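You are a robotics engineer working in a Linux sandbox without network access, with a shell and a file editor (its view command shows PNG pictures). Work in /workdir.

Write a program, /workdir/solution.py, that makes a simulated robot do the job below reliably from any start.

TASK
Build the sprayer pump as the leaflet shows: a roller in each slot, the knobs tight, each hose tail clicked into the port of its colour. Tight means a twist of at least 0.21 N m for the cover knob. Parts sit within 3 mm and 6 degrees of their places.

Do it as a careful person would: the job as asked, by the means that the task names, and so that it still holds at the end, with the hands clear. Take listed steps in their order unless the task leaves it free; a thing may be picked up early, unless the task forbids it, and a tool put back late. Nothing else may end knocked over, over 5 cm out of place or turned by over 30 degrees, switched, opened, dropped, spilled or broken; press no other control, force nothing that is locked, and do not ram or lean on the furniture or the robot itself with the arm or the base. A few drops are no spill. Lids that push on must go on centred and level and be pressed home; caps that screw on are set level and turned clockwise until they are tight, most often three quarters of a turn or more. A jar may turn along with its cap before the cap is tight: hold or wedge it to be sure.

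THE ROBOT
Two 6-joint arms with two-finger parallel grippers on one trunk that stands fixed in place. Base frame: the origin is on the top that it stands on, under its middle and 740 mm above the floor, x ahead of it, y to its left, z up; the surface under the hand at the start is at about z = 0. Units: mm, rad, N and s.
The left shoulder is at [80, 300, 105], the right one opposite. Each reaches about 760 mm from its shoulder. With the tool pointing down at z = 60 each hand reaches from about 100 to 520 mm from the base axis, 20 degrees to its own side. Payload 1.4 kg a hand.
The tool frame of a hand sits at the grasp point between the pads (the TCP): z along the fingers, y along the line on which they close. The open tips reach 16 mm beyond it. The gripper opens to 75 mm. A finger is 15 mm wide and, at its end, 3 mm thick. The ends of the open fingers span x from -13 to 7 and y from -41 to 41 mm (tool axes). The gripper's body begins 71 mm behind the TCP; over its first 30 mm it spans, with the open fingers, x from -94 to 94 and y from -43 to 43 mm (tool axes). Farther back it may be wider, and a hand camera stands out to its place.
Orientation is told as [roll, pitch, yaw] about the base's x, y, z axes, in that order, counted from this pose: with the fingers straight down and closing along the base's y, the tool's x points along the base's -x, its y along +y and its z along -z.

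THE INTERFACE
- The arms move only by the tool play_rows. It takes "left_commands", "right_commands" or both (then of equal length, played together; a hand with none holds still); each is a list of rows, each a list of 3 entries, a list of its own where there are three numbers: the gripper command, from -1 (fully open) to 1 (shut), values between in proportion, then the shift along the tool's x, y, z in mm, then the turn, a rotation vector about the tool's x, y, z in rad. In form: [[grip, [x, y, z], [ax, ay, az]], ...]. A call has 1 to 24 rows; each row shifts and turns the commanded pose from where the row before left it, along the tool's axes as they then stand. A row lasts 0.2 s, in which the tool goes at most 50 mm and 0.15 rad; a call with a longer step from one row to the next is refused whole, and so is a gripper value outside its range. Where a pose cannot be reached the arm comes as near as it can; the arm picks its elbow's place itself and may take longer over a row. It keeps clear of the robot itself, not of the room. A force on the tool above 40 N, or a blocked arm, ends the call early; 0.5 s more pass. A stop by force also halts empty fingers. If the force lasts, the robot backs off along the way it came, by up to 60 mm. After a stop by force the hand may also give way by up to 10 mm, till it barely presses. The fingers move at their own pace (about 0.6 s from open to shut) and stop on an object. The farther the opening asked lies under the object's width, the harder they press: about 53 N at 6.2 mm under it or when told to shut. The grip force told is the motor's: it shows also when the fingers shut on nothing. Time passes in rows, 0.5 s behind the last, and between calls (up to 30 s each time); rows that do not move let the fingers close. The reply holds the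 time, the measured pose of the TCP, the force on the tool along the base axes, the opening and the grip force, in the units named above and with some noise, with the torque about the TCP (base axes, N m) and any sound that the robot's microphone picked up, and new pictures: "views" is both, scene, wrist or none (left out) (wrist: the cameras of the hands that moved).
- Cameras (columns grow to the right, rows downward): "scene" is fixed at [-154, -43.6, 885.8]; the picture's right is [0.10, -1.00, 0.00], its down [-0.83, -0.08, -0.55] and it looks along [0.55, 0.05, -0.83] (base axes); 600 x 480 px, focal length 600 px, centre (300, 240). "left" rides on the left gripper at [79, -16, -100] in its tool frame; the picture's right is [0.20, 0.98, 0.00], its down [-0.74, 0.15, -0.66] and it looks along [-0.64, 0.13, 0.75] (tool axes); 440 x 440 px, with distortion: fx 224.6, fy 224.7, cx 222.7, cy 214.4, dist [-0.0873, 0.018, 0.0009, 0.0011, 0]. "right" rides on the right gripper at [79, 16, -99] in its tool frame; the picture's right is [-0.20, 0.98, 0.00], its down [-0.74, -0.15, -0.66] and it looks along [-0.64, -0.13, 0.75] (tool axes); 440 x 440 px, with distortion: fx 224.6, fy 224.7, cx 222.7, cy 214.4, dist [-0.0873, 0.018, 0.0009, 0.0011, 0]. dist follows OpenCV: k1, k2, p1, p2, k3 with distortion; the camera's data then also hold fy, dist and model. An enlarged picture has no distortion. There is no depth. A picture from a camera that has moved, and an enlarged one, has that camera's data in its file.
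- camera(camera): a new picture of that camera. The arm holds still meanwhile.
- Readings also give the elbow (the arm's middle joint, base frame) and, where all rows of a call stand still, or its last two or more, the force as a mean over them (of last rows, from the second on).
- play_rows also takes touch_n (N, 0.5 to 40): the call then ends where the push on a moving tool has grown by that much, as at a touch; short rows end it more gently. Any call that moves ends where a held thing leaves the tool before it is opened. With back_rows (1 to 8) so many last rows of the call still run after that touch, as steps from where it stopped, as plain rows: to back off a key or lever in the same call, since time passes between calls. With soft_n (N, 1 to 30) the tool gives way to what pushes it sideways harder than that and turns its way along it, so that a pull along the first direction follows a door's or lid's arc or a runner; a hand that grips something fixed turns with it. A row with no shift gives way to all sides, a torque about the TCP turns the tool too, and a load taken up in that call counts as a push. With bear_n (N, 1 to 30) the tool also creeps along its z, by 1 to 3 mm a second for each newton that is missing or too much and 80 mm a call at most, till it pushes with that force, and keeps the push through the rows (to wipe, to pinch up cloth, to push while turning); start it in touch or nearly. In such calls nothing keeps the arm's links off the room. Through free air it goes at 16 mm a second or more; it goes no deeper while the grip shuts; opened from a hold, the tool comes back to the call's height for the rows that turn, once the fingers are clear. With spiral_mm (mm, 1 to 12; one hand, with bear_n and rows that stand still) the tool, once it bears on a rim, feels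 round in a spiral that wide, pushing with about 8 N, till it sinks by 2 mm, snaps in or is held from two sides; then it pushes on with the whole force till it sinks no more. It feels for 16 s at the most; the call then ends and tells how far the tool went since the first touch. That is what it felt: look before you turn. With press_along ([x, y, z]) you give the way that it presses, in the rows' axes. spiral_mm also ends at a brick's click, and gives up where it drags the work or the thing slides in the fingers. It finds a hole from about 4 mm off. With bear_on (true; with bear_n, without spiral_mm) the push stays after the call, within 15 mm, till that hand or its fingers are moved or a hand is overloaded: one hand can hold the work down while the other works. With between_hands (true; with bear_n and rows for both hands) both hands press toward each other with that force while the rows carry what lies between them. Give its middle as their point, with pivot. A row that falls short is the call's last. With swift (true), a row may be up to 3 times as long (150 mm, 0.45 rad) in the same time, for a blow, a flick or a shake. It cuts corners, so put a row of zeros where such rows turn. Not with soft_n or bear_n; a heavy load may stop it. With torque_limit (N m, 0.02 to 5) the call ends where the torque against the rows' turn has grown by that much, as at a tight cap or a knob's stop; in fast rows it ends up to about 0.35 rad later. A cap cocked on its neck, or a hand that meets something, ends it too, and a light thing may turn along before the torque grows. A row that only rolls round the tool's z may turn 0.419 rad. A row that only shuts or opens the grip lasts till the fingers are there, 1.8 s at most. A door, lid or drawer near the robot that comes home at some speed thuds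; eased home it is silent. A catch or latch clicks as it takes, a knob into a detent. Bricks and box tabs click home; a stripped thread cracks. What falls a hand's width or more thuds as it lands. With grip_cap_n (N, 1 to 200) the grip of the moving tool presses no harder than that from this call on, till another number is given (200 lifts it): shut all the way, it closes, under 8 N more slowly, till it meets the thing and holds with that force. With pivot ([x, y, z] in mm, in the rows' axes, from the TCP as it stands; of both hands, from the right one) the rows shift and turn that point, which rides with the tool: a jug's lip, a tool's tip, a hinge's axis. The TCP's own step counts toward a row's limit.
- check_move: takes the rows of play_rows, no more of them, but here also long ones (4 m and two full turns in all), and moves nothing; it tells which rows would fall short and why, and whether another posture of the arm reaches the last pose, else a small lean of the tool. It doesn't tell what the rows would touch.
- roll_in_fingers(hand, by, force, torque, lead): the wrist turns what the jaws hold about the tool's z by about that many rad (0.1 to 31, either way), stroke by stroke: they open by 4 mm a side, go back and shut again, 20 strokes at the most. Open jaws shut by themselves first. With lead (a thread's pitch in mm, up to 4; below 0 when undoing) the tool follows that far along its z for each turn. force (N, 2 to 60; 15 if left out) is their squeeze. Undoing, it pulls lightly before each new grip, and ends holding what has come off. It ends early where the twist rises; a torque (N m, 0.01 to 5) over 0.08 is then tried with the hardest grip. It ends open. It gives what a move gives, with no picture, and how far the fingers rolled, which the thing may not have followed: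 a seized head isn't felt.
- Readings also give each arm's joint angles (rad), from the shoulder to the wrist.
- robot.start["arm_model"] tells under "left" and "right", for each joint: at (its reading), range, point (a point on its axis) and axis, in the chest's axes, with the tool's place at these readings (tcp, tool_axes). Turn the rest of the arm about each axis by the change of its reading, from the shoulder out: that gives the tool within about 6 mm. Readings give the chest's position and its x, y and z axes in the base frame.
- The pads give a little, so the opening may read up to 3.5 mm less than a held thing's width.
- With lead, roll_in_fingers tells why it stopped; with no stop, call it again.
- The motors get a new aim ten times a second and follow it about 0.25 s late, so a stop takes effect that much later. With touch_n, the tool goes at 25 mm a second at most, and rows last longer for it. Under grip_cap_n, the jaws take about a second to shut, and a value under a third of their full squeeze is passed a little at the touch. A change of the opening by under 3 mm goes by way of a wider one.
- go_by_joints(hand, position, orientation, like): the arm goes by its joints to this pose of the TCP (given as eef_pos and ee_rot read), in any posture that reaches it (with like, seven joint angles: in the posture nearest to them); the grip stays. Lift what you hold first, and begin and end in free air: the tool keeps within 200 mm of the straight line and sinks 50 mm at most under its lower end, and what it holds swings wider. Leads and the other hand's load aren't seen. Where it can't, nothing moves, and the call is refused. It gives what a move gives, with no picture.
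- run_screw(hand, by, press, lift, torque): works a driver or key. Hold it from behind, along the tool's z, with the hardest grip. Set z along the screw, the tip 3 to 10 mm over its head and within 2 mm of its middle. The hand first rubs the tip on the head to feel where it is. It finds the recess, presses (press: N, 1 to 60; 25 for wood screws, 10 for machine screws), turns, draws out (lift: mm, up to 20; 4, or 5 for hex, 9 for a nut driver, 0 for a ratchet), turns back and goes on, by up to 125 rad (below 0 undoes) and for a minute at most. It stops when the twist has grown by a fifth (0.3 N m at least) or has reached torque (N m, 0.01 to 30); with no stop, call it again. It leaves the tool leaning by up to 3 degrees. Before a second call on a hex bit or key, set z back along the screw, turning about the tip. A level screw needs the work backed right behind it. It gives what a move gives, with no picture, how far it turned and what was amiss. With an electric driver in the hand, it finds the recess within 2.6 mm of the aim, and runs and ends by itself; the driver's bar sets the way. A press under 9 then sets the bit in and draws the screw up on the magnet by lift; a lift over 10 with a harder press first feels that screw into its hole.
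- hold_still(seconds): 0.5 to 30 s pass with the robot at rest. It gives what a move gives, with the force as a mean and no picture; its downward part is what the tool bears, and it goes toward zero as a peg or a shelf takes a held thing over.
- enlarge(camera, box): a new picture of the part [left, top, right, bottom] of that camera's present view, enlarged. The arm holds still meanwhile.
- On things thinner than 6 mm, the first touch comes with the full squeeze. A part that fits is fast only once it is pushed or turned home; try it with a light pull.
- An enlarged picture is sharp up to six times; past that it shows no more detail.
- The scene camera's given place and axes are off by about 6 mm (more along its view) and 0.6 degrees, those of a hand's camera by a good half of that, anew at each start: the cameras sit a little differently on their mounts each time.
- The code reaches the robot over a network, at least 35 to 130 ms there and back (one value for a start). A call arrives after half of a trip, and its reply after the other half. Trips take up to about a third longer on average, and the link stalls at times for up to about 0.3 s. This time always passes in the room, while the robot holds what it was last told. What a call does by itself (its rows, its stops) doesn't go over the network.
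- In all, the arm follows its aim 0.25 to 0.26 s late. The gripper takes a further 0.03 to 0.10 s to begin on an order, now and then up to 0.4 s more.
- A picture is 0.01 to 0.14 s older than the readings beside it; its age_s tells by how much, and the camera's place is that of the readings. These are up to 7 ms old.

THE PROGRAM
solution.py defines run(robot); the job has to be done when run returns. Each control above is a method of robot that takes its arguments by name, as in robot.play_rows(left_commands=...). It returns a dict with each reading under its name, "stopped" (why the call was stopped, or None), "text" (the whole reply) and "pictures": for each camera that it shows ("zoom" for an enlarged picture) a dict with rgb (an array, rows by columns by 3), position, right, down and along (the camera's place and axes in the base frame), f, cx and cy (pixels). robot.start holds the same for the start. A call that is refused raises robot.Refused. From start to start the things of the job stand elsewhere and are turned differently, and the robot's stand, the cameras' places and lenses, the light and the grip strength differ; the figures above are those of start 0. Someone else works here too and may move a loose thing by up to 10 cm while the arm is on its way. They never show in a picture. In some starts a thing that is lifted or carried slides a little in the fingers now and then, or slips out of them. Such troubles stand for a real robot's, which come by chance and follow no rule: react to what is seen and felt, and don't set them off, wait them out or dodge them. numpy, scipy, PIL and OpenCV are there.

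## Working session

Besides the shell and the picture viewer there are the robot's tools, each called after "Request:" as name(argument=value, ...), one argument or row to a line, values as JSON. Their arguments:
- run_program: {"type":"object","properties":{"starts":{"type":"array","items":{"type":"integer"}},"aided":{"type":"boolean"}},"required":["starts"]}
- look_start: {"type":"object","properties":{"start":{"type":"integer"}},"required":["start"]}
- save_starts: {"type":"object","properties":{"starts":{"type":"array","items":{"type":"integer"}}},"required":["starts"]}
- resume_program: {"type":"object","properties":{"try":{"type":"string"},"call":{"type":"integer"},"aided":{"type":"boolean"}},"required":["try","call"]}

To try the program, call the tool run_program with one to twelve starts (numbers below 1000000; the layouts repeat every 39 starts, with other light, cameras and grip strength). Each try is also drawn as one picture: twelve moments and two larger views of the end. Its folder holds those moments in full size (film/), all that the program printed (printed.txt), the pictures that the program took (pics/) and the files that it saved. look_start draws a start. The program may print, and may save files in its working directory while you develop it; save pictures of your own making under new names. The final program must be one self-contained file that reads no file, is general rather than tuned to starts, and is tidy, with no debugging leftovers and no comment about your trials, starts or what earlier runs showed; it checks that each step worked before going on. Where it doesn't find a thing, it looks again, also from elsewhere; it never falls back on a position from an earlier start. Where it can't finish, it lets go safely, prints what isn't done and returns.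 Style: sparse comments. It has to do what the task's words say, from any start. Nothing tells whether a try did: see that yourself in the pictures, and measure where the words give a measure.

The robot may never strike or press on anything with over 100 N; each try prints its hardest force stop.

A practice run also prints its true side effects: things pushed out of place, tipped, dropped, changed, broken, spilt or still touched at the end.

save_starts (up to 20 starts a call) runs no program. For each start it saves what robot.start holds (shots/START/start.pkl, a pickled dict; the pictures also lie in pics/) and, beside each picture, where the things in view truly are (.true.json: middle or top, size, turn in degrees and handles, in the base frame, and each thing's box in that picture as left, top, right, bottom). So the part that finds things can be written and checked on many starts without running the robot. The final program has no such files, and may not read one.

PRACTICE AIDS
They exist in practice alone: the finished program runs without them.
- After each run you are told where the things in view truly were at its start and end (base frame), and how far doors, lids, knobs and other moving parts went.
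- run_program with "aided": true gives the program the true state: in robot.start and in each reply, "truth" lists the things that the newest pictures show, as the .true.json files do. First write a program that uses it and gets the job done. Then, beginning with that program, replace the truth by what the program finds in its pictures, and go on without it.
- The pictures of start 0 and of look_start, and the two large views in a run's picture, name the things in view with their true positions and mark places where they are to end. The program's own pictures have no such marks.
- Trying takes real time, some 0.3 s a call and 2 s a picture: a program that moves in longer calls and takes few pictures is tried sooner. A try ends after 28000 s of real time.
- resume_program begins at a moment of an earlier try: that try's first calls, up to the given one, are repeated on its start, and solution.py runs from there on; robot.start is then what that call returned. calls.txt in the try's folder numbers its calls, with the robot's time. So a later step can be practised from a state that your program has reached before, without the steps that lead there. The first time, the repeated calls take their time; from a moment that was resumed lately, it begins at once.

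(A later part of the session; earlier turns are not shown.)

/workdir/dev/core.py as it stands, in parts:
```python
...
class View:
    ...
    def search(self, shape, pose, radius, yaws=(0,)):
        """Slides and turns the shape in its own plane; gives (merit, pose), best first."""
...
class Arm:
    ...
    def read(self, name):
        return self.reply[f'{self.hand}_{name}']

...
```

Request:
run_program(
  starts=[4,6,7,8,13,10,0,3,11,2,5,12],
  aided=true,
)

```text
start 4: the program ran to its end; ended at 1514 s after 1108 calls; force stops 0; side effects: none; picture: runs/029_start4/film.png
truly, at the start (base frame, mm): rotor middle [537.0, 134.0, 60.0], turned -135.0 degrees; roller middle [527.0, 258.0, 30.0], turned -135.0 degrees; roller middle [491.0, 223.0, 30.0], turned -135.0 degrees; roller middle [456.0, 187.0, 30.0], turned -135.0 degrees; roller middle [490.0, 295.0, 30.0], turned -135.0 degrees; roller middle [455.0, 260.0, 30.0], turned -135.0 degrees; roller middle [419.0, 224.0, 30.0], turned -135.0 degrees; pump cover middle [261.0, -140.0, 39.0], turned -135.0 degrees; bearing middle [329.0, 166.0, 24.0], turned -135.0 degrees; cover knob middle [202.0, -4.0, 26.0], turned -135.0 degrees; cover knob middle [158.0, -47.0, 26.0], turned -135.0 degrees; cover knob middle [114.0, -91.0, 26.0], turned -135.0 degrees; green hose tail middle [279.0, 117.0, 43.0], turned -135.0 degrees; red hose tail middle [237.0, 74.0, 43.0], turned -135.0 degrees; lid middle [315.0, -428.0, 173.0], turned -135.0 degrees; spray can middle [315.0, -428.0, 89.0], turned -135.0 degrees
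truly, at the end (base frame, mm): rotor middle [361.0, 50.0, 70.0], turned -135.0 degrees; roller middle [389.0, 42.0, 50.0], turned -140.0 degrees; roller middle [370.0, 17.0, 50.0], turned -153.0 degrees; roller middle [343.0, 32.0, 50.0], turned 146.0 degrees; roller middle [380.0, 69.0, 50.0], turned -125.0 degrees; roller middle [355.0, 72.0, 50.0], turned -67.0 degrees; roller middle [338.0, 57.0, 50.0], turned 82.0 degrees; pump cover middle [370.0, 40.0, 79.0], turned -135.0 degrees; bearing middle [360.0, 50.0, 86.0], turned -152.0 degrees; cover knob middle [403.0, 7.0, 88.0], turned -63.0 degrees; cover knob middle [379.0, 99.0, 88.0], turned -28.0 degrees; cover knob middle [311.0, 32.0, 88.0], turned -37.0 degrees; green hose tail middle [425.0, 107.0, 69.0], turned -135.0 degrees; red hose tail middle [303.0, -14.0, 69.0], turned -135.0 degrees; lid middle [315.0, -428.0, 173.0], turned -135.0 degrees; spray can middle [315.0, -428.0, 89.0], turned -135.0 degrees
rotor: it is no longer where it was
The pump is built.

start 6: the program ran to its end; ended at 1559 s after 1083 calls; force stops 0; side effects: none; picture: runs/029_start6/film.png
truly, at the start (base frame, mm): rotor middle [537.0, 134.0, 60.0], turned -135.0 degrees; roller middle [527.0, 258.0, 30.0], turned -135.0 degrees; roller middle [491.0, 223.0, 30.0], turned -135.0 degrees; roller middle [456.0, 187.0, 30.0], turned -135.0 degrees; roller middle [490.0, 295.0, 30.0], turned -135.0 degrees; roller middle [455.0, 260.0, 30.0], turned -135.0 degrees; roller middle [419.0, 224.0, 30.0], turned -135.0 degrees; pump cover middle [261.0, -140.0, 39.0], turned -135.0 degrees; bearing middle [329.0, 166.0, 24.0], turned -135.0 degrees; cover knob middle [202.0, -4.0, 26.0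], turned -135.0 degrees; cover knob middle [158.0, -47.0, 26.0], turned -135.0 degrees; cover knob middle [114.0, -91.0, 26.0], turned -135.0 degrees; green hose tail middle [279.0, 117.0, 43.0], turned -135.0 degrees; red hose tail middle [237.0, 74.0, 43.0], turned -135.0 degrees; lid middle [315.0, -428.0, 173.0], turned -135.0 degrees; spray can middle [315.0, -428.0, 89.0], turned -135.0 degrees
truly, at the end (base frame, mm): rotor middle [361.0, 51.0, 70.0], turned -135.0 degrees; roller middle [390.0, 44.0, 50.0], turned -137.0 degrees; roller middle [369.0, 22.0, 50.0], turned -176.0 degrees; roller middle [344.0, 34.0, 50.0], turned 147.0 degrees; roller middle [378.0, 69.0, 50.0], turned -129.0 degrees; roller middle [355.0, 74.0, 50.0], turned -60.0 degrees; roller middle [338.0, 57.0, 50.0], turned 82.0 degrees; pump cover middle [370.0, 41.0, 79.0], turned -135.0 degrees; bearing middle [361.0, 51.0, 86.0], turned -143.0 degrees; cover knob middle [403.0, 8.0, 88.0], turned -77.0 degrees; cover knob middle [378.0, 100.0, 88.0], turned -25.0 degrees; cover knob middle [311.0, 33.0, 88.0], turned -31.0 degrees; green hose tail middle [425.0, 108.0, 69.0], turned -135.0 degrees; red hose tail middle [303.0, -14.0, 69.0], turned -135.0 degrees; lid middle [315.0, -428.0, 173.0], turned -135.0 degrees; spray can middle [315.0, -428.0, 89.0], turned -135.0 degrees
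knob 1: it slipped out of the fingers
The pump is built.

start 7: the program ran to its end; ended at 1560 s after 1166 calls; force stops 0; side effects: none; picture: runs/029_start7/film.png
truly, at the start (base frame, mm): rotor middle [537.0, 134.0, 60.0], turned -135.0 degrees; roller middle [527.0, 258.0, 30.0], turned -135.0 degrees; roller middle [491.0, 223.0, 30.0], turned -135.0 degrees; roller middle [456.0, 187.0, 30.0], turned -135.0 degrees; roller middle [490.0, 295.0, 30.0], turned -135.0 degrees; roller middle [455.0, 260.0, 30.0], turned -135.0 degrees; roller middle [419.0, 224.0, 30.0], turned -135.0 degrees; pump cover middle [261.0, -140.0, 39.0], turned -135.0 degrees; bearing middle [329.0, 166.0, 24.0], turned -135.0 degrees; cover knob middle [202.0, -4.0, 26.0], turned -135.0 degrees; cover knob middle [158.0, -47.0, 26.0], turned -135.0 degrees; cover knob middle [114.0, -91.0, 26.0], turned -135.0 degrees; green hose tail middle [279.0, 117.0, 43.0], turned -135.0 degrees; red hose tail middle [237.0, 74.0, 43.0], turned -135.0 degrees; lid middle [315.0, -428.0, 173.0], turned -135.0 degrees; spray can middle [315.0, -428.0, 89.0], turned -135.0 degrees
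truly, at the end (base frame, mm): rotor middle [360.0, 50.0, 70.0], turned -135.0 degrees; roller middle [387.0, 42.0, 50.0], turned -142.0 degrees; roller middle [368.0, 20.0, 50.0], turned 174.0 degrees; roller middle [343.0, 32.0, 50.0], turned 118.0 degrees; roller middle [380.0, 70.0, 50.0], turned -124.0 degrees; roller middle [354.0, 74.0, 50.0], turned -61.0 degrees; roller middle [337.0, 56.0, 50.0], turned 90.0 degrees; pump cover middle [370.0, 40.0, 79.0], turned -135.0 degrees; bearing middle [360.0, 50.0, 86.0], turned -150.0 degrees; cover knob middle [403.0, 7.0, 88.0], turned -72.0 degrees; cover knob middle [378.0, 100.0, 88.0], turned -27.0 degrees; cover knob middle [311.0, 32.0, 88.0], turned -34.0 degrees; green hose tail middle [425.0, 107.0, 69.0], turned -134.0 degrees; red hose tail middle [303.0, -14.0, 69.0], turned -135.0 degrees; lid middle [315.0, -428.0, 173.0], turned -135.0 degrees; spray can middle [315.0, -428.0, 89.0], turned -135.0 degrees
bearing: injected drop
knob 2: it is no longer where it was
green hose tail: injected drop
The pump is built.

start 8: the program ran to its end; ended at 1551 s after 1139 calls; force stops 0; side effects: none; picture: runs/029_start8/film.png
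truly, at the start (base frame, mm): rotor middle [537.0, 134.0, 60.0], turned -135.0 degrees; roller middle [527.0, 258.0, 30.0], turned -135.0 degrees; roller middle [491.0, 223.0, 30.0], turned -135.0 degrees; roller middle [456.0, 187.0, 30.0], turned -135.0 degrees; roller middle [490.0, 295.0, 30.0], turned -135.0 degrees; roller middle [455.0, 260.0, 30.0], turned -135.0 degrees; roller middle [419.0, 224.0, 30.0], turned -135.0 degrees; pump cover middle [261.0, -140.0, 39.0], turned -135.0 degrees; bearing middle [329.0, 166.0, 24.0], turned -135.0 degrees; cover knob middle [202.0, -4.0, 26.0], turned -135.0 degrees; cover knob middle [158.0, -47.0, 26.0], turned -135.0 degrees; cover knob middle [114.0, -91.0, 26.0], turned -135.0 degrees; green hose tail middle [279.0, 117.0, 43.0], turned -135.0 degrees; red hose tail middle [237.0, 74.0, 43.0], turned -135.0 degrees; lid middle [315.0, -428.0, 173.0], turned -135.0 degrees; spray can middle [315.0, -428.0, 89.0], turned -135.0 degrees
truly, at the end (base frame, mm): rotor middle [360.0, 50.0, 70.0], turned -135.0 degrees; roller middle [387.0, 43.0, 50.0], turned -143.0 degrees; roller middle [368.0, 20.0, 50.0], turned 175.0 degrees; roller middle [343.0, 33.0, 50.0], turned 134.0 degrees; roller middle [378.0, 69.0, 50.0], turned -117.0 degrees; roller middle [353.0, 74.0, 50.0], turned -59.0 degrees; roller middle [336.0, 57.0, 50.0], turned 89.0 degrees; pump cover middle [369.0, 41.0, 79.0], turned -135.0 degrees; bearing middle [360.0, 50.0, 86.0], turned -147.0 degrees; cover knob middle [403.0, 8.0, 88.0], turned -71.0 degrees; cover knob middle [378.0, 100.0, 88.0], turned -29.0 degrees; cover knob middle [311.0, 33.0, 88.0], turned -37.0 degrees; green hose tail middle [425.0, 107.0, 69.0], turned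 -135.0 degrees; red hose tail middle [303.0, -14.0, 69.0], turned -135.0 degrees; lid middle [315.0, -428.0, 173.0], turned -135.0 degrees; spray can middle [315.0, -428.0, 89.0], turned -135.0 degrees
cover: injected drop
green hose tail: it has slid in the fingers
The pump is built.

start 13: the program ran to its end; ended at 1516 s after 1139 calls; force stops 0; side effects: none; picture: runs/029_start13/film.png
truly, at the start (base frame, mm): rotor middle [537.0, 134.0, 60.0], turned -135.0 degrees; roller middle [527.0, 258.0, 30.0], turned -135.0 degrees; roller middle [491.0, 223.0, 30.0], turned -135.0 degrees; roller middle [456.0, 187.0, 30.0], turned -135.0 degrees; roller middle [490.0, 295.0, 30.0], turned -135.0 degrees; roller middle [455.0, 260.0, 30.0], turned -135.0 degrees; roller middle [419.0, 224.0, 30.0], turned -135.0 degrees; pump cover middle [261.0, -140.0, 39.0], turned -135.0 degrees; bearing middle [329.0, 166.0, 24.0], turned -135.0 degrees; cover knob middle [202.0, -4.0, 26.0], turned -135.0 degrees; cover knob middle [158.0, -47.0, 26.0], turned -135.0 degrees; cover knob middle [114.0, -91.0, 26.0], turned -135.0 degrees; green hose tail middle [279.0, 117.0, 43.0], turned -135.0 degrees; red hose tail middle [237.0, 74.0, 43.0], turned -135.0 degrees; lid middle [315.0, -428.0, 173.0], turned -135.0 degrees; spray can middle [315.0, -428.0, 89.0], turned -135.0 degrees
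truly, at the end (base frame, mm): rotor middle [361.0, 51.0, 70.0], turned -136.0 degrees; roller middle [388.0, 43.0, 50.0], turned -143.0 degrees; roller middle [368.0, 21.0, 50.0], turned 156.0 degrees; roller middle [344.0, 34.0, 50.0], turned 177.0 degrees; roller middle [378.0, 67.0, 50.0], turned -154.0 degrees; roller middle [355.0, 74.0, 50.0], turned 151.0 degrees; roller middle [338.0, 57.0, 50.0], turned -139.0 degrees; pump cover middle [371.0, 41.0, 79.0], turned -135.0 degrees; bearing middle [361.0, 51.0, 86.0], turned -144.0 degrees; cover knob middle [403.0, 8.0, 88.0], turned -83.0 degrees; cover knob middle [378.0, 100.0, 88.0], turned -58.0 degrees; cover knob middle [311.0, 33.0, 88.0], turned -62.0 degrees; green hose tail middle [425.0, 108.0, 69.0], turned -135.0 degrees; red hose tail middle [303.0, -13.0, 69.0], turned -135.0 degrees; lid middle [315.0, -428.0, 173.0], turned -135.0 degrees; spray can middle [315.0, -428.0, 89.0], turned -135.0 degrees
The pump is built.

start 10: the program ran to its end; ended at 1725 s after 1282 calls; force stops 0; side effects: none; picture: runs/029_start10/film.png
truly, at the start (base frame, mm): rotor middle [537.0, 134.0, 60.0], turned -135.0 degrees; roller middle [527.0, 258.0, 30.0], turned -135.0 degrees; roller middle [491.0, 223.0, 30.0], turned -135.0 degrees; roller middle [456.0, 187.0, 30.0], turned -135.0 degrees; roller middle [490.0, 295.0, 30.0], turned -135.0 degrees; roller middle [455.0, 260.0, 30.0], turned -135.0 degrees; roller middle [419.0, 224.0, 30.0], turned -135.0 degrees; pump cover middle [261.0, -140.0, 39.0], turned -135.0 degrees; bearing middle [329.0, 166.0, 24.0], turned -135.0 degrees; cover knob middle [202.0, -4.0, 26.0], turned -135.0 degrees; cover knob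 middle [158.0, -47.0, 26.0], turned -135.0 degrees; cover knob middle [114.0, -91.0, 26.0], turned -135.0 degrees; green hose tail middle [279.0, 117.0, 43.0], turned -135.0 degrees; red hose tail middle [237.0, 74.0, 43.0], turned -135.0 degrees; lid middle [315.0, -428.0, 173.0], turned -135.0 degrees; spray can middle [315.0, -428.0, 89.0], turned -135.0 degrees
truly, at the end (base frame, mm): rotor middle [361.0, 50.0, 70.0], turned -134.0 degrees; roller middle [391.0, 42.0, 50.0], turned -137.0 degrees; roller middle [370.0, 19.0, 50.0], turned 174.0 degrees; roller middle [344.0, 32.0, 50.0], turned 148.0 degrees; roller middle [380.0, 69.0, 50.0], turned -122.0 degrees; roller middle [354.0, 72.0, 50.0], turned -59.0 degrees; roller middle [338.0, 56.0, 50.0], turned 84.0 degrees; pump cover middle [370.0, 40.0, 79.0], turned -135.0 degrees; bearing middle [361.0, 50.0, 86.0], turned -146.0 degrees; cover knob middle [403.0, 7.0, 88.0], turned -64.0 degrees; cover knob middle [379.0, 99.0, 88.0], turned -30.0 degrees; cover knob middle [311.0, 32.0, 88.0], turned -33.0 degrees; green hose tail middle [426.0, 107.0, 69.0], turned -136.0 degrees; red hose tail middle [303.0, -15.0, 69.0], turned -134.0 degrees; lid middle [315.0, -428.0, 173.0], turned -135.0 degrees; spray can middle [315.0, -428.0, 89.0], turned -135.0 degrees
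bearing: injected fail
knob 3: injected fail
The pump is built.

start 0: the program ran to its end; ended at 1381 s after 1038 calls; force stops 0; side effects: none; picture: runs/029_start0/film.png
truly, at the start (base frame, mm): rotor middle [537.0, 134.0, 60.0], turned -135.0 degrees; roller middle [527.0, 258.0, 30.0], turned -135.0 degrees; roller middle [491.0, 223.0, 30.0], turned -135.0 degrees; roller middle [456.0, 187.0, 30.0], turned -135.0 degrees; roller middle [490.0, 295.0, 30.0], turned -135.0 degrees; roller middle [455.0, 260.0, 30.0], turned -135.0 degrees; roller middle [419.0, 224.0, 30.0], turned -135.0 degrees; pump cover middle [261.0, -140.0, 39.0], turned -135.0 degrees; bearing middle [329.0, 166.0, 24.0], turned -135.0 degrees; cover knob middle [202.0, -4.0, 26.0], turned -135.0 degrees; cover knob middle [158.0, -47.0, 26.0], turned -135.0 degrees; cover knob middle [114.0, -91.0, 26.0], turned -135.0 degrees; green hose tail middle [279.0, 117.0, 43.0], turned -135.0 degrees; red hose tail middle [237.0, 74.0, 43.0], turned -135.0 degrees; lid middle [315.0, -428.0, 173.0], turned -135.0 degrees; spray can middle [315.0, -428.0, 89.0], turned -135.0 degrees
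truly, at the end (base frame, mm): rotor middle [360.0, 50.0, 70.0], turned -136.0 degrees; roller middle [344.0, 33.0, 50.0], turned 121.0 degrees; roller middle [378.0, 66.0, 50.0], turned -123.0 degrees; roller middle [355.0, 72.0, 50.0], turned -67.0 degrees; roller middle [338.0, 56.0, 50.0], turned 76.0 degrees; pump cover middle [370.0, 40.0, 79.0], turned -136.0 degrees; bearing middle [360.0, 50.0, 86.0], turned -147.0 degrees; cover knob middle [403.0, 7.0, 88.0], turned -74.0 degrees; cover knob middle [379.0, 100.0, 88.0], turned -32.0 degrees; cover knob middle [311.0, 33.0, 88.0], turned -33.0 degrees; green hose tail middle [425.0, 107.0, 69.0], turned -135.0 degrees; red hose tail middle [303.0, -14.0, 69.0], turned -135.0 degrees; lid middle [315.0, -428.0, 173.0], turned -135.0 degrees; spray can middle [315.0, -428.0, 89.0], turned -135.0 degrees; ear defenders middle [159.0, -499.0, 41.0], turned -155.0 degrees; pump body middle [370.0, 41.0, 49.0], turned -135.0 degrees
knob 1: it is not seen on its stud
The pump is built.

start 3: the program ran to its end; ended at 1340 s after 1005 calls; force stops 0; side effects: none; picture: runs/029_start3/film.png
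truly, at the start (base frame, mm): rotor middle [537.0, 134.0, 60.0], turned -135.0 degrees; roller middle [527.0, 258.0, 30.0], turned -135.0 degrees; roller middle [491.0, 223.0, 30.0], turned -135.0 degrees; roller middle [456.0, 187.0, 30.0], turned -135.0 degrees; roller middle [490.0, 295.0, 30.0], turned -135.0 degrees; roller middle [455.0, 260.0, 30.0], turned -135.0 degrees; roller middle [419.0, 224.0, 30.0], turned -135.0 degrees; pump cover middle [261.0, -140.0, 39.0], turned -135.0 degrees; bearing middle [329.0, 166.0, 24.0], turned -135.0 degrees; cover knob middle [202.0, -4.0, 26.0], turned -135.0 degrees; cover knob middle [158.0, -47.0, 26.0], turned -135.0 degrees; cover knob middle [114.0, -91.0, 26.0], turned -135.0 degrees; green hose tail middle [279.0, 117.0, 43.0], turned -135.0 degrees; red hose tail middle [237.0, 74.0, 43.0], turned -135.0 degrees; lid middle [315.0, -428.0, 173.0], turned -135.0 degrees; spray can middle [315.0, -428.0, 89.0], turned -135.0 degrees
truly, at the end (base frame, mm): rotor middle [361.0, 50.0, 70.0], turned -135.0 degrees; roller middle [386.0, 43.0, 50.0], turned -140.0 degrees; roller middle [345.0, 33.0, 50.0], turned 124.0 degrees; roller middle [377.0, 67.0, 50.0], turned -105.0 degrees; roller middle [355.0, 73.0, 50.0], turned -104.0 degrees; roller middle [338.0, 56.0, 50.0], turned 90.0 degrees; pump cover middle [370.0, 41.0, 79.0], turned -135.0 degrees; bearing middle [361.0, 51.0, 86.0], turned -148.0 degrees; cover knob middle [403.0, 8.0, 88.0], turned -84.0 degrees; cover knob middle [379.0, 100.0, 88.0], turned -41.0 degrees; cover knob middle [311.0, 33.0, 88.0], turned -39.0 degrees; green hose tail middle [425.0, 107.0, 69.0], turned -135.0 degrees; red hose tail middle [303.0, -14.0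, 69.0], turned -135.0 degrees; lid middle [315.0, -428.0, 173.0], turned -135.0 degrees; spray can middle [315.0, -428.0, 89.0], turned -135.0 degrees; ear defenders middle [159.0, -499.0, 41.0], turned -155.0 degrees
The pump is built.

start 11: the program ran to its end; ended at 1386 s after 1019 calls; force stops 0; side effects: none; picture: runs/029_start11/film.png
truly, at the start (base frame, mm): rotor middle [537.0, 134.0, 60.0], turned -135.0 degrees; roller middle [527.0, 258.0, 30.0], turned -135.0 degrees; roller middle [491.0, 223.0, 30.0], turned -135.0 degrees; roller middle [456.0, 187.0, 30.0], turned -135.0 degrees; roller middle [490.0, 295.0, 30.0], turned -135.0 degrees; roller middle [455.0, 260.0, 30.0], turned -135.0 degrees; roller middle [419.0, 224.0, 30.0], turned -135.0 degrees; pump cover middle [261.0, -140.0, 39.0], turned -135.0 degrees; bearing middle [329.0, 166.0, 24.0], turned -135.0 degrees; cover knob middle [202.0, -4.0, 26.0], turned -135.0 degrees; cover knob middle [158.0, -47.0, 26.0], turned -135.0 degrees; cover knob middle [114.0, -91.0, 26.0], turned -135.0 degrees; green hose tail middle [279.0, 117.0, 43.0], turned -135.0 degrees; red hose tail middle [237.0, 74.0, 43.0], turned -135.0 degrees; lid middle [315.0, -428.0, 173.0], turned -135.0 degrees; spray can middle [315.0, -428.0, 89.0], turned -135.0 degrees
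truly, at the end (base frame, mm): rotor middle [361.0, 50.0, 70.0], turned -135.0 degrees; roller middle [384.0, 43.0, 50.0], turned -142.0 degrees; roller middle [367.0, 27.0, 50.0], turned 173.0 degrees; roller middle [344.0, 33.0, 50.0], turned 125.0 degrees; roller middle [378.0, 67.0, 50.0], turned -122.0 degrees; roller middle [355.0, 73.0, 50.0], turned -66.0 degrees; roller middle [338.0, 56.0, 50.0], turned 79.0 degrees; pump cover middle [370.0, 40.0, 79.0], turned -135.0 degrees; bearing middle [361.0, 50.0, 86.0], turned -160.0 degrees; cover knob middle [403.0, 7.0, 88.0], turned -87.0 degrees; cover knob middle [379.0, 99.0, 88.0], turned -25.0 degrees; cover knob middle [311.0, 32.0, 88.0], turned -34.0 degrees; green hose tail middle [425.0, 107.0, 69.0], turned -135.0 degrees; red hose tail middle [303.0, -14.0, 69.0], turned -135.0 degrees; lid middle [315.0, -428.0, 173.0], turned -135.0 degrees; spray can middle [315.0, -428.0, 89.0], turned -135.0 degrees
bearing: it slipped out of the fingers
bearing: it slipped out of the fingers
red hose tail: it has slid in the fingers
The pump is built.

start 2: the program ran to its end; ended at 1366 s after 1011 calls; force stops 0; side effects: none; picture: runs/029_start2/film.png
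truly, at the start (base frame, mm): rotor middle [537.0, 134.0, 60.0], turned -135.0 degrees; roller middle [527.0, 258.0, 30.0], turned -135.0 degrees; roller middle [491.0, 223.0, 30.0], turned -135.0 degrees; roller middle [456.0, 187.0, 30.0], turned -135.0 degrees; roller middle [490.0, 295.0, 30.0], turned -135.0 degrees; roller middle [455.0, 260.0, 30.0], turned -135.0 degrees; roller middle [419.0, 224.0, 30.0], turned -135.0 degrees; pump cover middle [261.0, -140.0, 39.0], turned -135.0 degrees; bearing middle [329.0, 166.0, 24.0], turned -135.0 degrees; cover knob middle [202.0, -4.0, 26.0], turned -135.0 degrees; cover knob middle [158.0, -47.0, 26.0], turned -135.0 degrees; cover knob middle [114.0, -91.0, 26.0], turned -135.0 degrees; green hose tail middle [279.0, 117.0, 43.0], turned -135.0 degrees; red hose tail middle [237.0, 74.0, 43.0], turned -135.0 degrees; lid middle [315.0, -428.0, 173.0], turned -135.0 degrees; spray can middle [315.0, -428.0, 89.0], turned -135.0 degrees
truly, at the end (base frame, mm): rotor middle [361.0, 50.0, 70.0], turned -135.0 degrees; roller middle [367.0, 27.0, 50.0], turned 173.0 degrees; roller middle [344.0, 33.0, 50.0], turned 124.0 degrees; roller middle [378.0, 67.0, 50.0], turned -123.0 degrees; roller middle [355.0, 73.0, 50.0], turned -66.0 degrees; roller middle [338.0, 56.0, 50.0], turned 82.0 degrees; pump cover middle [371.0, 40.0, 79.0], turned -136.0 degrees; bearing middle [361.0, 50.0, 86.0], turned -147.0 degrees; cover knob middle [403.0, 7.0, 88.0], turned -74.0 degrees; cover knob middle [379.0, 99.0, 88.0], turned -27.0 degrees; cover knob middle [312.0, 32.0, 88.0], turned -35.0 degrees; green hose tail middle [426.0, 107.0, 69.0], turned -136.0 degrees; red hose tail middle [304.0, -14.0, 69.0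], turned -135.0 degrees; lid middle [315.0, -428.0, 173.0], turned -135.0 degrees; spray can middle [315.0, -428.0, 89.0], turned -135.0 degrees; pump body middle [371.0, 40.0, 49.0], turned -135.0 degrees
knob 1: the hand does not get to its place
The pump is built.

start 5: the program ran to its end; ended at 1446 s after 1030 calls; force stops 0; side effects: none; picture: runs/029_start5/film.png
truly, at the start (base frame, mm): rotor middle [537.0, 134.0, 60.0], turned -135.0 degrees; roller middle [527.0, 258.0, 30.0], turned -135.0 degrees; roller middle [491.0, 223.0, 30.0], turned -135.0 degrees; roller middle [456.0, 187.0, 30.0], turned -135.0 degrees; roller middle [490.0, 295.0, 30.0], turned -135.0 degrees; roller middle [455.0, 260.0, 30.0], turned -135.0 degrees; roller middle [419.0, 224.0, 30.0], turned -135.0 degrees; pump cover middle [261.0, -140.0, 39.0], turned -135.0 degrees; bearing middle [329.0, 166.0, 24.0], turned -135.0 degrees; cover knob middle [202.0, -4.0, 26.0], turned -135.0 degrees; cover knob middle [158.0, -47.0, 26.0], turned -135.0 degrees; cover knob middle [114.0, -91.0, 26.0], turned -135.0 degrees; green hose tail middle [279.0, 117.0, 43.0], turned -135.0 degrees; lid middle [315.0, -428.0, 173.0], turned -135.0 degrees; spray can middle [315.0, -428.0, 89.0], turned -135.0 degrees; pump body middle [370.0, 40.0, 49.0], turned -135.0 degrees
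truly, at the end (base frame, mm): rotor middle [360.0, 50.0, 70.0], turned -135.0 degrees; roller middle [366.0, 27.0, 50.0], turned 176.0 degrees; roller middle [344.0, 34.0, 50.0], turned 136.0 degrees; roller middle [382.0, 71.0, 50.0], turned -101.0 degrees; roller middle [354.0, 73.0, 50.0], turned -67.0 degrees; roller middle [338.0, 56.0, 50.0], turned 77.0 degrees; pump cover middle [370.0, 41.0, 79.0], turned -135.0 degrees; bearing middle [361.0, 50.0, 86.0], turned -146.0 degrees; cover knob middle [403.0, 8.0, 88.0], turned -72.0 degrees; cover knob middle [378.0, 100.0, 88.0], turned -28.0 degrees; cover knob middle [311.0, 32.0, 88.0], turned -35.0 degrees; green hose tail middle [425.0, 107.0, 69.0], turned -135.0 degrees; red hose tail middle [303.0, -14.0, 69.0], turned -135.0 degrees; lid middle [315.0, -428.0, 173.0], turned -135.0 degrees; spray can middle [315.0, -428.0, 89.0], turned -135.0 degrees; pump body middle [370.0, 41.0, 49.0], turned -135.0 degrees
rotor: it slipped out of the fingers
The pump is built.

start 12: the program ran to its end; ended at 1286 s after 950 calls; force stops 0; side effects: none; picture: runs/029_start12/film.png
truly, at the start (base frame, mm): rotor middle [537.0, 134.0, 60.0], turned -135.0 degrees; roller middle [527.0, 258.0, 30.0], turned -135.0 degrees; roller middle [491.0, 223.0, 30.0], turned -135.0 degrees; roller middle [456.0, 187.0, 30.0], turned -135.0 degrees; roller middle [490.0, 295.0, 30.0], turned -135.0 degrees; roller middle [455.0, 260.0, 30.0], turned -135.0 degrees; roller middle [419.0, 224.0, 30.0], turned -135.0 degrees; pump cover middle [261.0, -140.0, 39.0], turned -135.0 degrees; bearing middle [329.0, 166.0, 24.0], turned -135.0 degrees; cover knob middle [202.0, -4.0,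 26.0], turned -135.0 degrees; cover knob middle [158.0, -47.0, 26.0], turned -135.0 degrees; cover knob middle [114.0, -91.0, 26.0], turned -135.0 degrees; green hose tail middle [279.0, 117.0, 43.0], turned -135.0 degrees; red hose tail middle [237.0, 74.0, 43.0], turned -135.0 degrees; lid middle [315.0, -428.0, 173.0], turned -135.0 degrees; spray can middle [315.0, -428.0, 89.0], turned -135.0 degrees
truly, at the end (base frame, mm): rotor middle [361.0, 50.0, 70.0], turned -134.0 degrees; roller middle [383.0, 44.0, 50.0], turned -143.0 degrees; roller middle [344.0, 33.0, 50.0], turned 128.0 degrees; roller middle [377.0, 67.0, 50.0], turned -125.0 degrees; roller middle [354.0, 72.0, 50.0], turned -59.0 degrees; roller middle [338.0, 56.0, 50.0], turned 82.0 degrees; pump cover middle [370.0, 40.0, 79.0], turned -135.0 degrees; bearing middle [361.0, 50.0, 86.0], turned -148.0 degrees; cover knob middle [403.0, 7.0, 88.0], turned -69.0 degrees; cover knob middle [379.0, 100.0, 88.0], turned -25.0 degrees; cover knob middle [311.0, 32.0, 88.0], turned -31.0 degrees; green hose tail middle [425.0, 107.0, 69.0], turned -135.0 degrees; red hose tail middle [303.0, -14.0, 69.0], turned -136.0 degrees; lid middle [315.0, -428.0, 173.0], turned -135.0 degrees; spray can middle [315.0, -428.0, 89.0], turned -135.0 degrees; pump body middle [370.0, 41.0, 49.0], turned -135.0 degrees
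The pump is built.
```

```bash
cd /workdir; cat > tmp/n1.py <<'E'
import re,glob,numpy as np,sys
np.set_printoptions(suppress=True,precision=1,linewidth=200)
for d in sorted(glob.glob('/workdir/runs/%s_start*'%sys.argv[1])):
    L=open(d+'/dbg.txt').read().split('\n'); out=[]; step=''
    for i,l in enumerate(L):
        if l.startswith('STEP'): step=l.split()[2]
        if l.startswith('  SEATT roller'):
            t=re.search(r'est seat \((\S+) (\S+) (\S+) .* true \[(.*?)\] \S+ (\S+)',l); tr=np.array(t[4].split(),float)
            out.append((step,np.hypot(tr[0],tr[1]+5.4),t[5]))
    s='';p=None
    for a,r,t in out: s+=(' | ' if a!=p else '>')+'%.1f'%r+('' if t=='0' else '(t%s)'%t); p=a
    print(d.split('/')[-1].ljust(12),s)
E
python3 tmp/n1.py 029; grep -A26 -m1 "^NUDGE " runs/029_start5/dbg.txt | grep -v "  T " | cut -c1-230
```

```text
029_start0    | 24.2>23.2 | 24.4>22.2 | 24.0 | 24.0 | 24.4 | 25.6
029_start10   | 24.2 | 23.5 | 28.3>24.0 | 27.6>27.6>26.9>26.9 | 31.8>31.8>31.8>31.8 | 30.4>30.4>30.4>31.4
029_start11   | 23.2 | 23.2 | 24.0 | 24.7 | 23.4 | 24.4
029_start12   | 23.2 | 23.5 | 23.3 | 23.3 | 24.4 | 23.2
029_start13   | 23.5 | 23.2 | 26.9>23.3 | 29.0>23.3 | 30.6>30.6>30.6>31.6 | 28.4>28.4>28.7>28.7
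029_start2    | 24.4 | 25.4>23.5 | 23.3 | 23.3 | 24.4 | 23.2
029_start3    | 24.2 | 23.5 | 24.0 | 24.0 | 24.4 | 26.5
029_start4    | 23.5 | 23.2 | 28.3>25.5 | 27.6>27.6>27.6>27.6 | 34.8>33.9>33.9>33.9 | 29.4>29.4>29.4>29.4
029_start5    | 23.2 | 23.5 | 23.3 | 29.0>29.7>29.7>29.0 | 24.4 | 23.4
029_start6    | 23.5 | 23.2 | 28.3>25.5>23.3 | 27.6>24.7 | 30.9>30.9>29.7>29.7 | 29.2>31.4>30.2>30.4
029_start7    | 24.2 | 24.4 | 29.0>25.5 | 27.6>27.6>27.6>27.6 | 31.6>31.6>31.6>31.6 | 27.5>27.5>28.4>27.5
029_start8    | 25.7 | 24.4 | 27.6>23.3 | 26.9>26.9>26.9>26.9 | 30.4>29.4>31.4>30.4 | 28.4>28.4>28.4>27.5
NUDGE 3.3
 306  361.4 n8  tip  -25.6  -6.0  81.2 lag   2.7  -2.2   0.2 |  -0.2  -0.4  -0.5 F   0.1  -0.4   2.4 Tz -0.06 s0 1.0 w 0.0 38.6  
 307  362.2 n1  tip  -26.0  -2.9  80.8 lag   2.4   0.8  -0.2 |   0.1  -0.3  -0.5 F   1.6  -8.4  -2.7 Tz -0.06 s0 -1.0 w 0.0 38.5  
 308  363.1 n1  tip  -29.6  -2.0  81.1 lag  -1.3   1.7   0.0 |   0.2  -0.3   0.1 F   1.6  -9.3  -2.7 Tz 0.00 s0 -1.0 w 0.0 38.7  
 309  363.9 n1  tip  -29.8  -2.2  81.3 lag  -1.4   1.6   0.2 |   0.2  -0.3   0.1 F  -0.3   2.7   2.4 Tz 0.01 s0 -1.0 w 0.0 38.7  
 310  364.7 n1  tip  -29.3  -5.6  79.2 lag  -1.0  -1.7  -1.8 |  -0.4  -0.4   0.1 F  -1.7   8.3   1.7 Tz 0.00 s0 -0.2 w 0.0 39.0  
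 311  365.6 n1  tip  -29.5  -3.8  80.8 lag  -1.1  -0.0  -0.2 |  -0.0  -0.4   0.0 F   0.0  -4.8  -2.8 Tz 0.00 s0 1.0 w 0.0 38.5  
 312  366.9 n3  tip  -29.0  -6.0  69.5 lag  -0.7  -2.1   0.5 |  -0.5  -0.4   0.1 F  -1.4   7.0   1.9 Tz -0.04 s0 1.0 w 0.0 39.1  
 313  367.7 n1  tip  -28.3  -4.7  69.3 lag   0.0  -0.8   0.3 |  -0.3  -0.3  -0.1 F   0.4  -6.5  -3.1 Tz -0.01 s0 1.0 w 0.0 38.7  
 314  368.5 n1  tip  -27.8  -4.2  69.6 lag   0.5  -0.4   0.5 |  -0.2  -0.4  -0.1 F   0.4  -6.3  -2.1 Tz -0.03 s0 1.0 w 0.0 38.9  
 315  369.3 n1  tip  -28.1  -4.1  69.5 lag   0.2  -0.3   0.4 |  -0.2  -0.4  -0.1 F   2.3  -6.0  -2.1 Tz -0.02 s0 0.6 w 0.0 39.2  
 316  371.1 n5  tip  -28.9  -2.9  65.0 lag  -0.5   0.9  -4.0 |   0.1  -0.3  -0.0 F  -0.2   0.6   2.8 Tz 0.00 s0 0.6 w 0.0 38.6  {'bear_n': 3}
 317  372.7 n5  tip  -24.0  -2.5  64.3 lag  -2.8   1.4  -4.8 |   0.1  -0.1  -0.4 F  -2.5   6.3   5.2 Tz -0.04 s0 1.0 w 0.0 38.9  {'bear_n': 3}
 318  374.7 n7  tip  -22.9  -0.9  85.7 lag  -1.8   2.9  -8.3 |   0.5  -0.1  -0.2 F  -0.3  -1.7  -3.4 Tz -0.04 s0 1.0 w 0.0 39.4  
  ANCHOR left ok [0.18 -0.12 -0.12 | -0.10 0.06 0.11]
 320  378.7 n8  tip  -52.9  10.4 139.1 lag  -0.7   0.5   0.3 |   0.1   0.3   0.5 F   3.5  -8.4  -4.6 Tz 0.08 s0 -1.0 w 38.0 0.1  
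  SEATV roller v80 merit 1.00 off [-4.74  0.08  0.  ]
  SEAT roller [-4.74  0.08  0.  ]
  SEATT roller est seat (-23.96 -4.99 65.91 yaw 30.0 lean 0.01 0.21) true [-29.7  -4.7  50. ] 34.0 0 [34.0, 65.0]
 322  381.2 n8  tip  -28.9  -7.9  80.3 lag   0.8  -3.3  -0.7 |  -0.1  -0.4  -0.3 F  -0.2   1.4   2.9 Tz -0.04 s0 1.0 w 0.4 44.4  
```

```bash
cd /workdir; show(){ n=$(grep -n "STEP roller $2" runs/$1/dbg.txt | head -1 | cut -d: -f1); tail -n +$n runs/$1/dbg.txt | awk '/^PLAN/{print} /hold \(tool/{h=$0} /RET lower/{print h; print p2; print p1; f=1} f{print} {p2=p1;p1=$0} /SEATT/{exit}' | grep -v "RET\|SEATV\|SEAT " | cut -c1-170; }; show 029_start5 4; show 029_start3 6; show 029_start0 6; show 029_start8 1; show 029_start2 2; show 029_start12 4
```

```text
PLAN roller (-265.50 -85.32 45.00 yaw -1.0 lean 0.00 0.00) -> (-23.40 -4.82 65.60 yaw 30.0 lean 0.00 0.00) tilt 0.12 swing -0.00 1.15 room -9.3 cpu 1.0
  hold (tool frame) top [-1.19  0.2   5.4 ] foot [ 3.38  0.15 36.06] vs plan [-0.08 -0.20 1.67 | -1.07 -1.20 -0.28] depth 10.7 True
 298  352.5 n1  foot -24.0  -5.1  49.8 lag  -0.3   0.1   0.7 |  -0.1  -0.3   0.2 F  -1.9   6.0   1.2 Tz -0.04 s0 1.0 w 14.6 57.3  
 299  353.3 n1  foot -24.4  -4.8  49.3 lag  -0.6   0.3   1.3 |   0.0  -0.3   0.3 F  -0.5   4.1   2.4 Tz -0.01 s0 1.0 w 14.6 57.1  
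 300  355.1 n3  foot -23.9  -4.8  49.3 lag  -0.1   0.3   1.3 |   0.0  -0.3   0.2 F  -0.7   0.4  -0.5 Tz -0.03 s0 0.2 w 24.6 0.1  
 301  356.6 n4  tip  -25.4  -1.2  89.1 lag  -1.0   3.1   0.5 |   0.9   0.2   0.0 F   1.2  -3.1  -4.1 Tz 0.03 s0 -1.0 w 24.6 0.1  
 303  358.7 n7  tip  -52.0   9.6 138.5 lag   0.2  -0.2  -0.2 |  -0.3   0.4   0.5 F   3.2  -8.3  -4.7 Tz 0.06 s0 -1.0 w 24.6 0.1  
  SEATT roller est seat (-23.96 -4.99 65.91 yaw 30.0 lean 0.01 0.21) true [-29.  -4.  50.] 34.0 0 [34.0, 65.0]
PLAN roller (-265.81 -34.69 45.00 yaw 0.1 lean 0.00 0.00) -> (-12.38 15.99 65.60 yaw -7.5 lean 0.00 0.00) tilt 0.24 swing -0.05 0.38 room -9.9 cpu 2.0
  hold (tool frame) top [-0.22  0.34  5.75] foot [ 8.17 -0.27 35.59] vs plan [1.08 -1.97 1.01 | -0.86 -2.09 -0.29] depth 9.9 True
 357  389.9 n1  foot -13.4  16.6  49.5 lag   0.2   0.4  -2.6 |  -0.4  -0.1  -0.4 F  -1.3   6.8   0.5 Tz -0.02 s0 1.0 w 14.0 57.7  
 358  390.6 n1  foot -13.3  16.6  47.6 lag   0.2   0.4  -3.2 |  -0.4  -0.1  -0.4 F  -1.6   8.7   1.2 Tz -0.01 s0 1.0 w 14.0 57.9  
 359  391.8 n3  foot -13.7  16.2  47.5 lag  -0.2   0.0  -3.3 |  -0.4  -0.1  -0.2 F  -1.7   8.9   1.7 Tz -0.04 s0 1.0 w 24.7 0.2  
 360  393.0 n3  tip  -15.0  23.9  87.7 lag  -0.1   5.1   0.1 |   1.0   0.1  -0.0 F   1.7  -9.3  -2.1 Tz -0.01 s0 -0.6 w 24.7 0.1  
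 362  396.7 n15 tip  -41.2  33.5 139.2 lag   0.6   0.8   0.2 |   0.4   0.7  -0.8 F   3.2 -10.5  -5.9 Tz -0.01 s0 -1.0 w 24.7 0.0  
  SEATT roller est seat (-13.64 16.39 65.67 yaw -7.3 lean -0.08 -0.07) true [-12.7  17.9  50. ] -5.0 0 [34.0, 65.0]
PLAN roller (-264.56 -35.11 45.00 yaw 0.1 lean 0.00 0.00) -> (-11.63 15.23 65.60 yaw -7.5 lean 0.00 0.00) tilt 0.24 swing -0.04 0.41 room -9.9 cpu 1.7
  hold (tool frame) top [-0.75  0.41  6.12] foot [ 7.03 -1.11 36.09] vs plan [0.66 -1.53 0.77 | 1.08 -2.71 -0.27] depth 9.8 True
 380  413.2 n1  foot -12.2  16.8  50.0 lag  -0.8   1.0  -2.8 |  -0.8  -0.5  -0.3 F  -0.3   5.0   2.3 Tz -0.04 s0 0.2 w 14.6 52.9  
 381  413.9 n1  foot -11.7  16.6  48.3 lag  -0.3   0.8  -3.2 |  -0.8  -0.5  -0.3 F  -0.7   6.3   1.9 Tz -0.06 s0 1.0 w 14.6 52.5  
 382  415.7 n3  foot -11.9  16.7  48.2 lag  -0.5   1.0  -3.3 |  -0.9  -0.5  -0.2 F  -0.3  -0.2   0.9 Tz 0.00 s0 1.0 w 23.9 0.1  
 383  416.8 n3  tip  -14.4  25.5  86.7 lag  -1.4   6.8  -1.8 |   0.9   0.1  -0.0 F   1.8  -9.0  -2.8 Tz -0.03 s0 -0.2 w 23.9 0.2  
 385  420.4 n14 tip  -39.1  31.1 135.8 lag   0.1  -1.5  -3.0 |  -0.7   0.6  -0.7 F  -1.8  12.2   5.2 Tz -0.01 s0 -1.0 w 23.9 0.1  
  SEATT roller est seat (-11.65 16.25 66.15 yaw -7.6 lean 0.04 -0.10) true [-12.   17.2  50. ] -7.0 0 [34.0, 65.0]
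PLAN roller (-164.99 -85.88 45.00 yaw -0.2 lean 0.00 0.00) -> (11.85 -25.52 65.60 yaw -142.5 lean 0.00 0.00) tilt 0.00 swing -0.05 -2.02 room -8.6 cpu 0.6
  hold (tool frame) top [-0.47  0.08  6.3 ] foot [ 0.17 -0.04 37.29] vs plan [-0.31 0.37 0.70 | -0.92 -0.79 -0.38] depth 9.7 True
 155  184.9 n1  foot  11.4 -26.5  48.5 lag   0.1   0.3   1.2 |   0.1   0.1   0.1 F  -0.8   0.1   2.2 Tz 0.08 s0 1.0 w 14.4 53.2  
 156  185.7 n1  foot  11.4 -26.4  46.2 lag   0.1   0.4   0.8 |   0.1   0.1   0.1 F   0.7  -1.1   2.6 Tz 0.03 s0 0.2 w 14.4 53.4  
 157  187.1 n3  foot  11.4 -26.5  45.4 lag   0.1   0.3   0.0 |   0.1   0.1   0.1 F  -0.5  -0.7   2.6 Tz 0.10 s0 1.0 w 24.4 0.0  
 158  188.4 n4  tip   11.3 -23.7  83.4 lag   0.1   2.6  -2.2 |   0.3   0.0  -0.1 F  -1.0  -1.4  -3.5 Tz 0.07 s0 0.2 w 24.4 0.1  
  SEATT roller est seat (11.39 -26.75 65.35 yaw -142.3 lean 0.17 0.21) true [ 12.  -28.1  50. ] 224.0 0 [34.0, 65.0]
PLAN roller (-216.14 -86.74 45.00 yaw -2.3 lean 0.00 0.00) -> (-11.87 -26.17 65.60 yaw 67.5 lean 0.00 0.00) tilt 0.00 swing -0.06 1.72 room -8.6 cpu 0.7
  hold (tool frame) top [-0.2   0.1   6.74] foot [ 0.44  0.64 37.73] vs plan [-0.20 0.10 0.26 | -1.55 0.07 -0.18] depth 9.3 True
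 174  211.1 n1  foot -11.5 -27.0  63.6 lag  -0.7  -0.2   5.1 |  -0.3  -1.3   0.5 F   1.4  -7.4   8.0 Tz 0.01 s0 -1.0 w 14.4 60.1  
 175  211.9 n1  foot -11.5 -27.0  63.5 lag  -0.7  -0.2   5.7 |  -0.3  -1.3   0.5 F   1.3  -7.2   9.5 Tz 0.08 s0 -1.0 w 14.4 60.2  
 176  213.3 n4  foot -15.9 -17.3  76.5 lag  -4.5   8.5  -0.0 |   1.1  -0.5   0.5 F   1.4  -5.8  -2.3 Tz -0.01 s0 -1.0 w 14.4 60.3  
 177  214.0 n1  foot -14.8 -20.2  74.5 lag  -3.6   6.0   1.0 |   0.6  -0.6   0.5 F  -0.8   1.0   1.6 Tz -0.06 s0 -1.0 w 14.4 60.2  
  fit v52 whole_roller (-14.82 -20.45 105.15 yaw 67.8 lean -0.89 -0.17) d [0.12 -0.40 -0.34 | -0.20 0.15 0.00] share 0.89 n 24
  hold (tool frame) top [-0.21 -0.02  6.77] foot [ 0.46  0.63 37.75] vs plan [-0.11 0.18 0.23 | -1.72 0.20 -0.17] depth 9.2 True
  HOLDT est-true [-0.44 -0.11 -0.35] tilt est 0.9 true 0
  fit v53 pump (0.19 -0.46 -0.42 yaw -0.1 lean -0.09 0.15) d [0.01 0.44 0.25 | 0.05 0.03 0.02] share 0.75 n 175
  ERR roller ahead 0.37 aside -0.26 z 0.04
 180  215.0 n1  foot -13.6 -25.4  69.1 lag  -2.6   1.2  -1.9 |  -0.5  -1.0   0.4 F  -0.9   7.4   1.6 Tz -0.02 s0 0.2 w 14.4 59.8  
 181  215.8 n1  foot -13.4 -25.9  69.2 lag  -2.3   0.6  -1.8 |  -0.4  -0.8   0.4 F  -2.5   7.9   2.3 Tz 0.01 s0 1.0 w 14.4 60.2  
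 182  216.5 n1  foot -12.4 -26.4  69.1 lag  -1.2   0.1  -1.8 |  -0.4  -0.7   0.2 F  -1.6   7.8   1.7 Tz 0.00 s0 1.0 w 14.4 60.3  
 183  217.3 n1  foot -12.2 -26.4  69.1 lag  -1.0   0.1  -1.8 |  -0.4  -0.7   0.2 F  -1.6   7.5   2.2 Tz -0.04 s0 1.0 w 14.4 60.4  
 184  218.1 n1  foot -11.4 -26.3  67.2 lag  -0.2   0.2  -1.4 |  -0.4  -0.7   0.1 F  -1.1   4.9   1.4 Tz -0.06 s0 1.0 w 14.4 60.0  
 185  218.8 n1  foot -11.7 -26.2  64.6 lag  -0.5   0.3  -1.5 |  -0.3  -0.7   0.1 F  -1.9   5.8   2.3 Tz -0.02 s0 1.0 w 14.4 60.0  
 186  219.6 n1  foot -11.8 -25.9  63.8 lag  -0.5   0.5  -0.0 |  -0.2  -0.6   0.1 F  -1.7   6.5   5.9 Tz -0.05 s0 1.0 w 14.4 60.0  
 187  220.3 n1  foot -11.3 -26.0  63.4 lag  -0.1   0.4   0.8 |  -0.2  -0.6   0.0 F  -0.6  -2.6   2.6 Tz 0.00 s0 0.2 w 14.4 60.2  
 188  221.1 n1  foot -11.6 -26.4  61.3 lag  -0.4   0.0   0.9 |  -0.4  -0.5   0.0 F   0.2  -0.8   2.3 Tz 0.03 s0 0.2 w 14.4 60.0  
 189  221.9 n1  foot -12.1 -26.3  59.3 lag  -0.8   0.2   1.2 |  -0.4  -0.4  -0.0 F  -1.0  -1.3   2.8 Tz -0.02 s0 1.0 w 14.4 60.2  
 190  222.8 n1  foot -11.8 -26.1  57.2 lag  -0.4   0.3   1.2 |  -0.4  -0.4  -0.0 F  -0.8  -0.9   2.5 Tz -0.03 s0 1.0 w 14.4 60.3  
 191  223.6 n1  foot -12.1 -26.6  54.0 lag  -0.6  -0.1   0.3 |  -0.4  -0.3  -0.0 F  -1.4   1.5   2.6 Tz -0.03 s0 1.0 w 14.4 59.6  
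 192  224.3 n1  foot -12.0 -26.2  52.9 lag  -0.6   0.2   1.4 |  -0.3  -0.3   0.0 F  -0.3  -1.1   3.7 Tz -0.03 s0 1.0 w 14.4 60.5  
 193  225.1 n1  foot -12.0 -26.4  50.4 lag  -0.6   0.0   0.8 |  -0.3  -0.2  -0.2 F  -0.4  -0.4   3.2 Tz -0.01 s0 1.0 w 14.4 60.0  
 194  225.9 n1  foot -12.1 -26.3  49.1 lag  -0.6   0.2   1.6 |  -0.4  -0.2  -0.2 F  -1.3  -2.2   3.0 Tz -0.02 s0 1.0 w 14.4 60.3  
 195  226.6 n1  foot -11.9 -26.2  46.3 lag  -0.3   0.3   1.0 |  -0.4  -0.1  -0.2 F  -1.1  -0.5   3.7 Tz 0.00 s0 1.0 w 14.4 59.7  
  hold (tool frame) top [-0.21 -0.02  6.77] foot [ 0.46  0.63 37.75] vs plan [-0.11 0.18 0.23 | -1.72 0.20 -0.17] depth 9.2 True
 194  225.9 n1  foot -12.1 -26.3  49.1 lag  -0.6   0.2   1.6 |  -0.4  -0.2  -0.2 F  -1.3  -2.2   3.0 Tz -0.02 s0 1.0 w 14.4 60.3  
 195  226.6 n1  foot -11.9 -26.2  46.3 lag  -0.3   0.3   1.0 |  -0.4  -0.1  -0.2 F  -1.1  -0.5   3.7 Tz 0.00 s0 1.0 w 14.4 59.7  
 196  228.0 n3  foot -12.6 -25.4  45.1 lag  -1.0   0.9  -0.2 |  -0.2  -0.0  -0.1 F  -0.3   1.3   1.6 Tz 0.00 s0 1.0 w 24.5 0.0  
 197  229.4 n4  tip  -13.5 -20.2  84.8 lag  -0.8   4.7  -1.1 |   0.8   0.2  -0.0 F   0.0  -4.0  -2.6 Tz 0.04 s0 0.2 w 24.5 0.1  
  SEATT roller est seat (-11.68 -26.14 65.23 yaw 67.4 lean -0.09 0.15) true [-12.7 -27.4  50. ] 70.0 0 [34.0, 65.0]
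PLAN roller (-267.28 -85.82 45.00 yaw -0.2 lean 0.00 0.00) -> (-23.83 -5.59 65.60 yaw 15.0 lean 0.00 0.00) tilt 0.06 swing 0.02 0.91 room -8.9 cpu 0.7
  hold (tool frame) top [-1.38 -0.01  4.73] foot [ 1.12  0.12 35.63] vs plan [-0.49 0.50 2.33 | -1.00 -0.66 0.05] depth 11.3 True
 250  284.1 n1  foot -24.3  -5.7  51.2 lag  -0.2   0.4  -1.8 |  -1.0   0.0   0.2 F  -2.1   7.3   1.6 Tz -0.03 s0 0.6 w 14.3 58.3  
 251  285.0 n1  foot -24.6  -5.2  49.8 lag  -0.5   0.8  -1.4 |  -0.8   0.1   0.2 F  -1.1   5.8   1.4 Tz -0.08 s0 1.0 w 14.3 57.9  
 252  286.8 n3  foot -24.4  -5.1  49.9 lag  -0.3   0.9  -1.3 |  -0.8  -0.0   0.1 F   0.3   1.3   1.4 Tz 0.00 s0 0.6 w 24.5 0.1  
 253  288.0 n3  tip  -25.0  -0.2  87.6 lag  -1.0   4.6  -1.0 |   0.9   0.2  -0.0 F   2.4  -8.8  -4.0 Tz -0.04 s0 0.6 w 24.5 0.2  
 255  289.8 n6  tip  -54.3  11.0 140.2 lag  -2.4   1.4   1.5 |   0.4   0.7   0.1 F   2.7  -9.8  -6.1 Tz 0.01 s0 -1.0 w 24.5 0.0  
  SEATT roller est seat (-24.04 -5.50 66.27 yaw 15.0 lean 0.08 0.01) true [-23.3  -5.4  50. ] 10.0 0 [34.0, 65.0]
```

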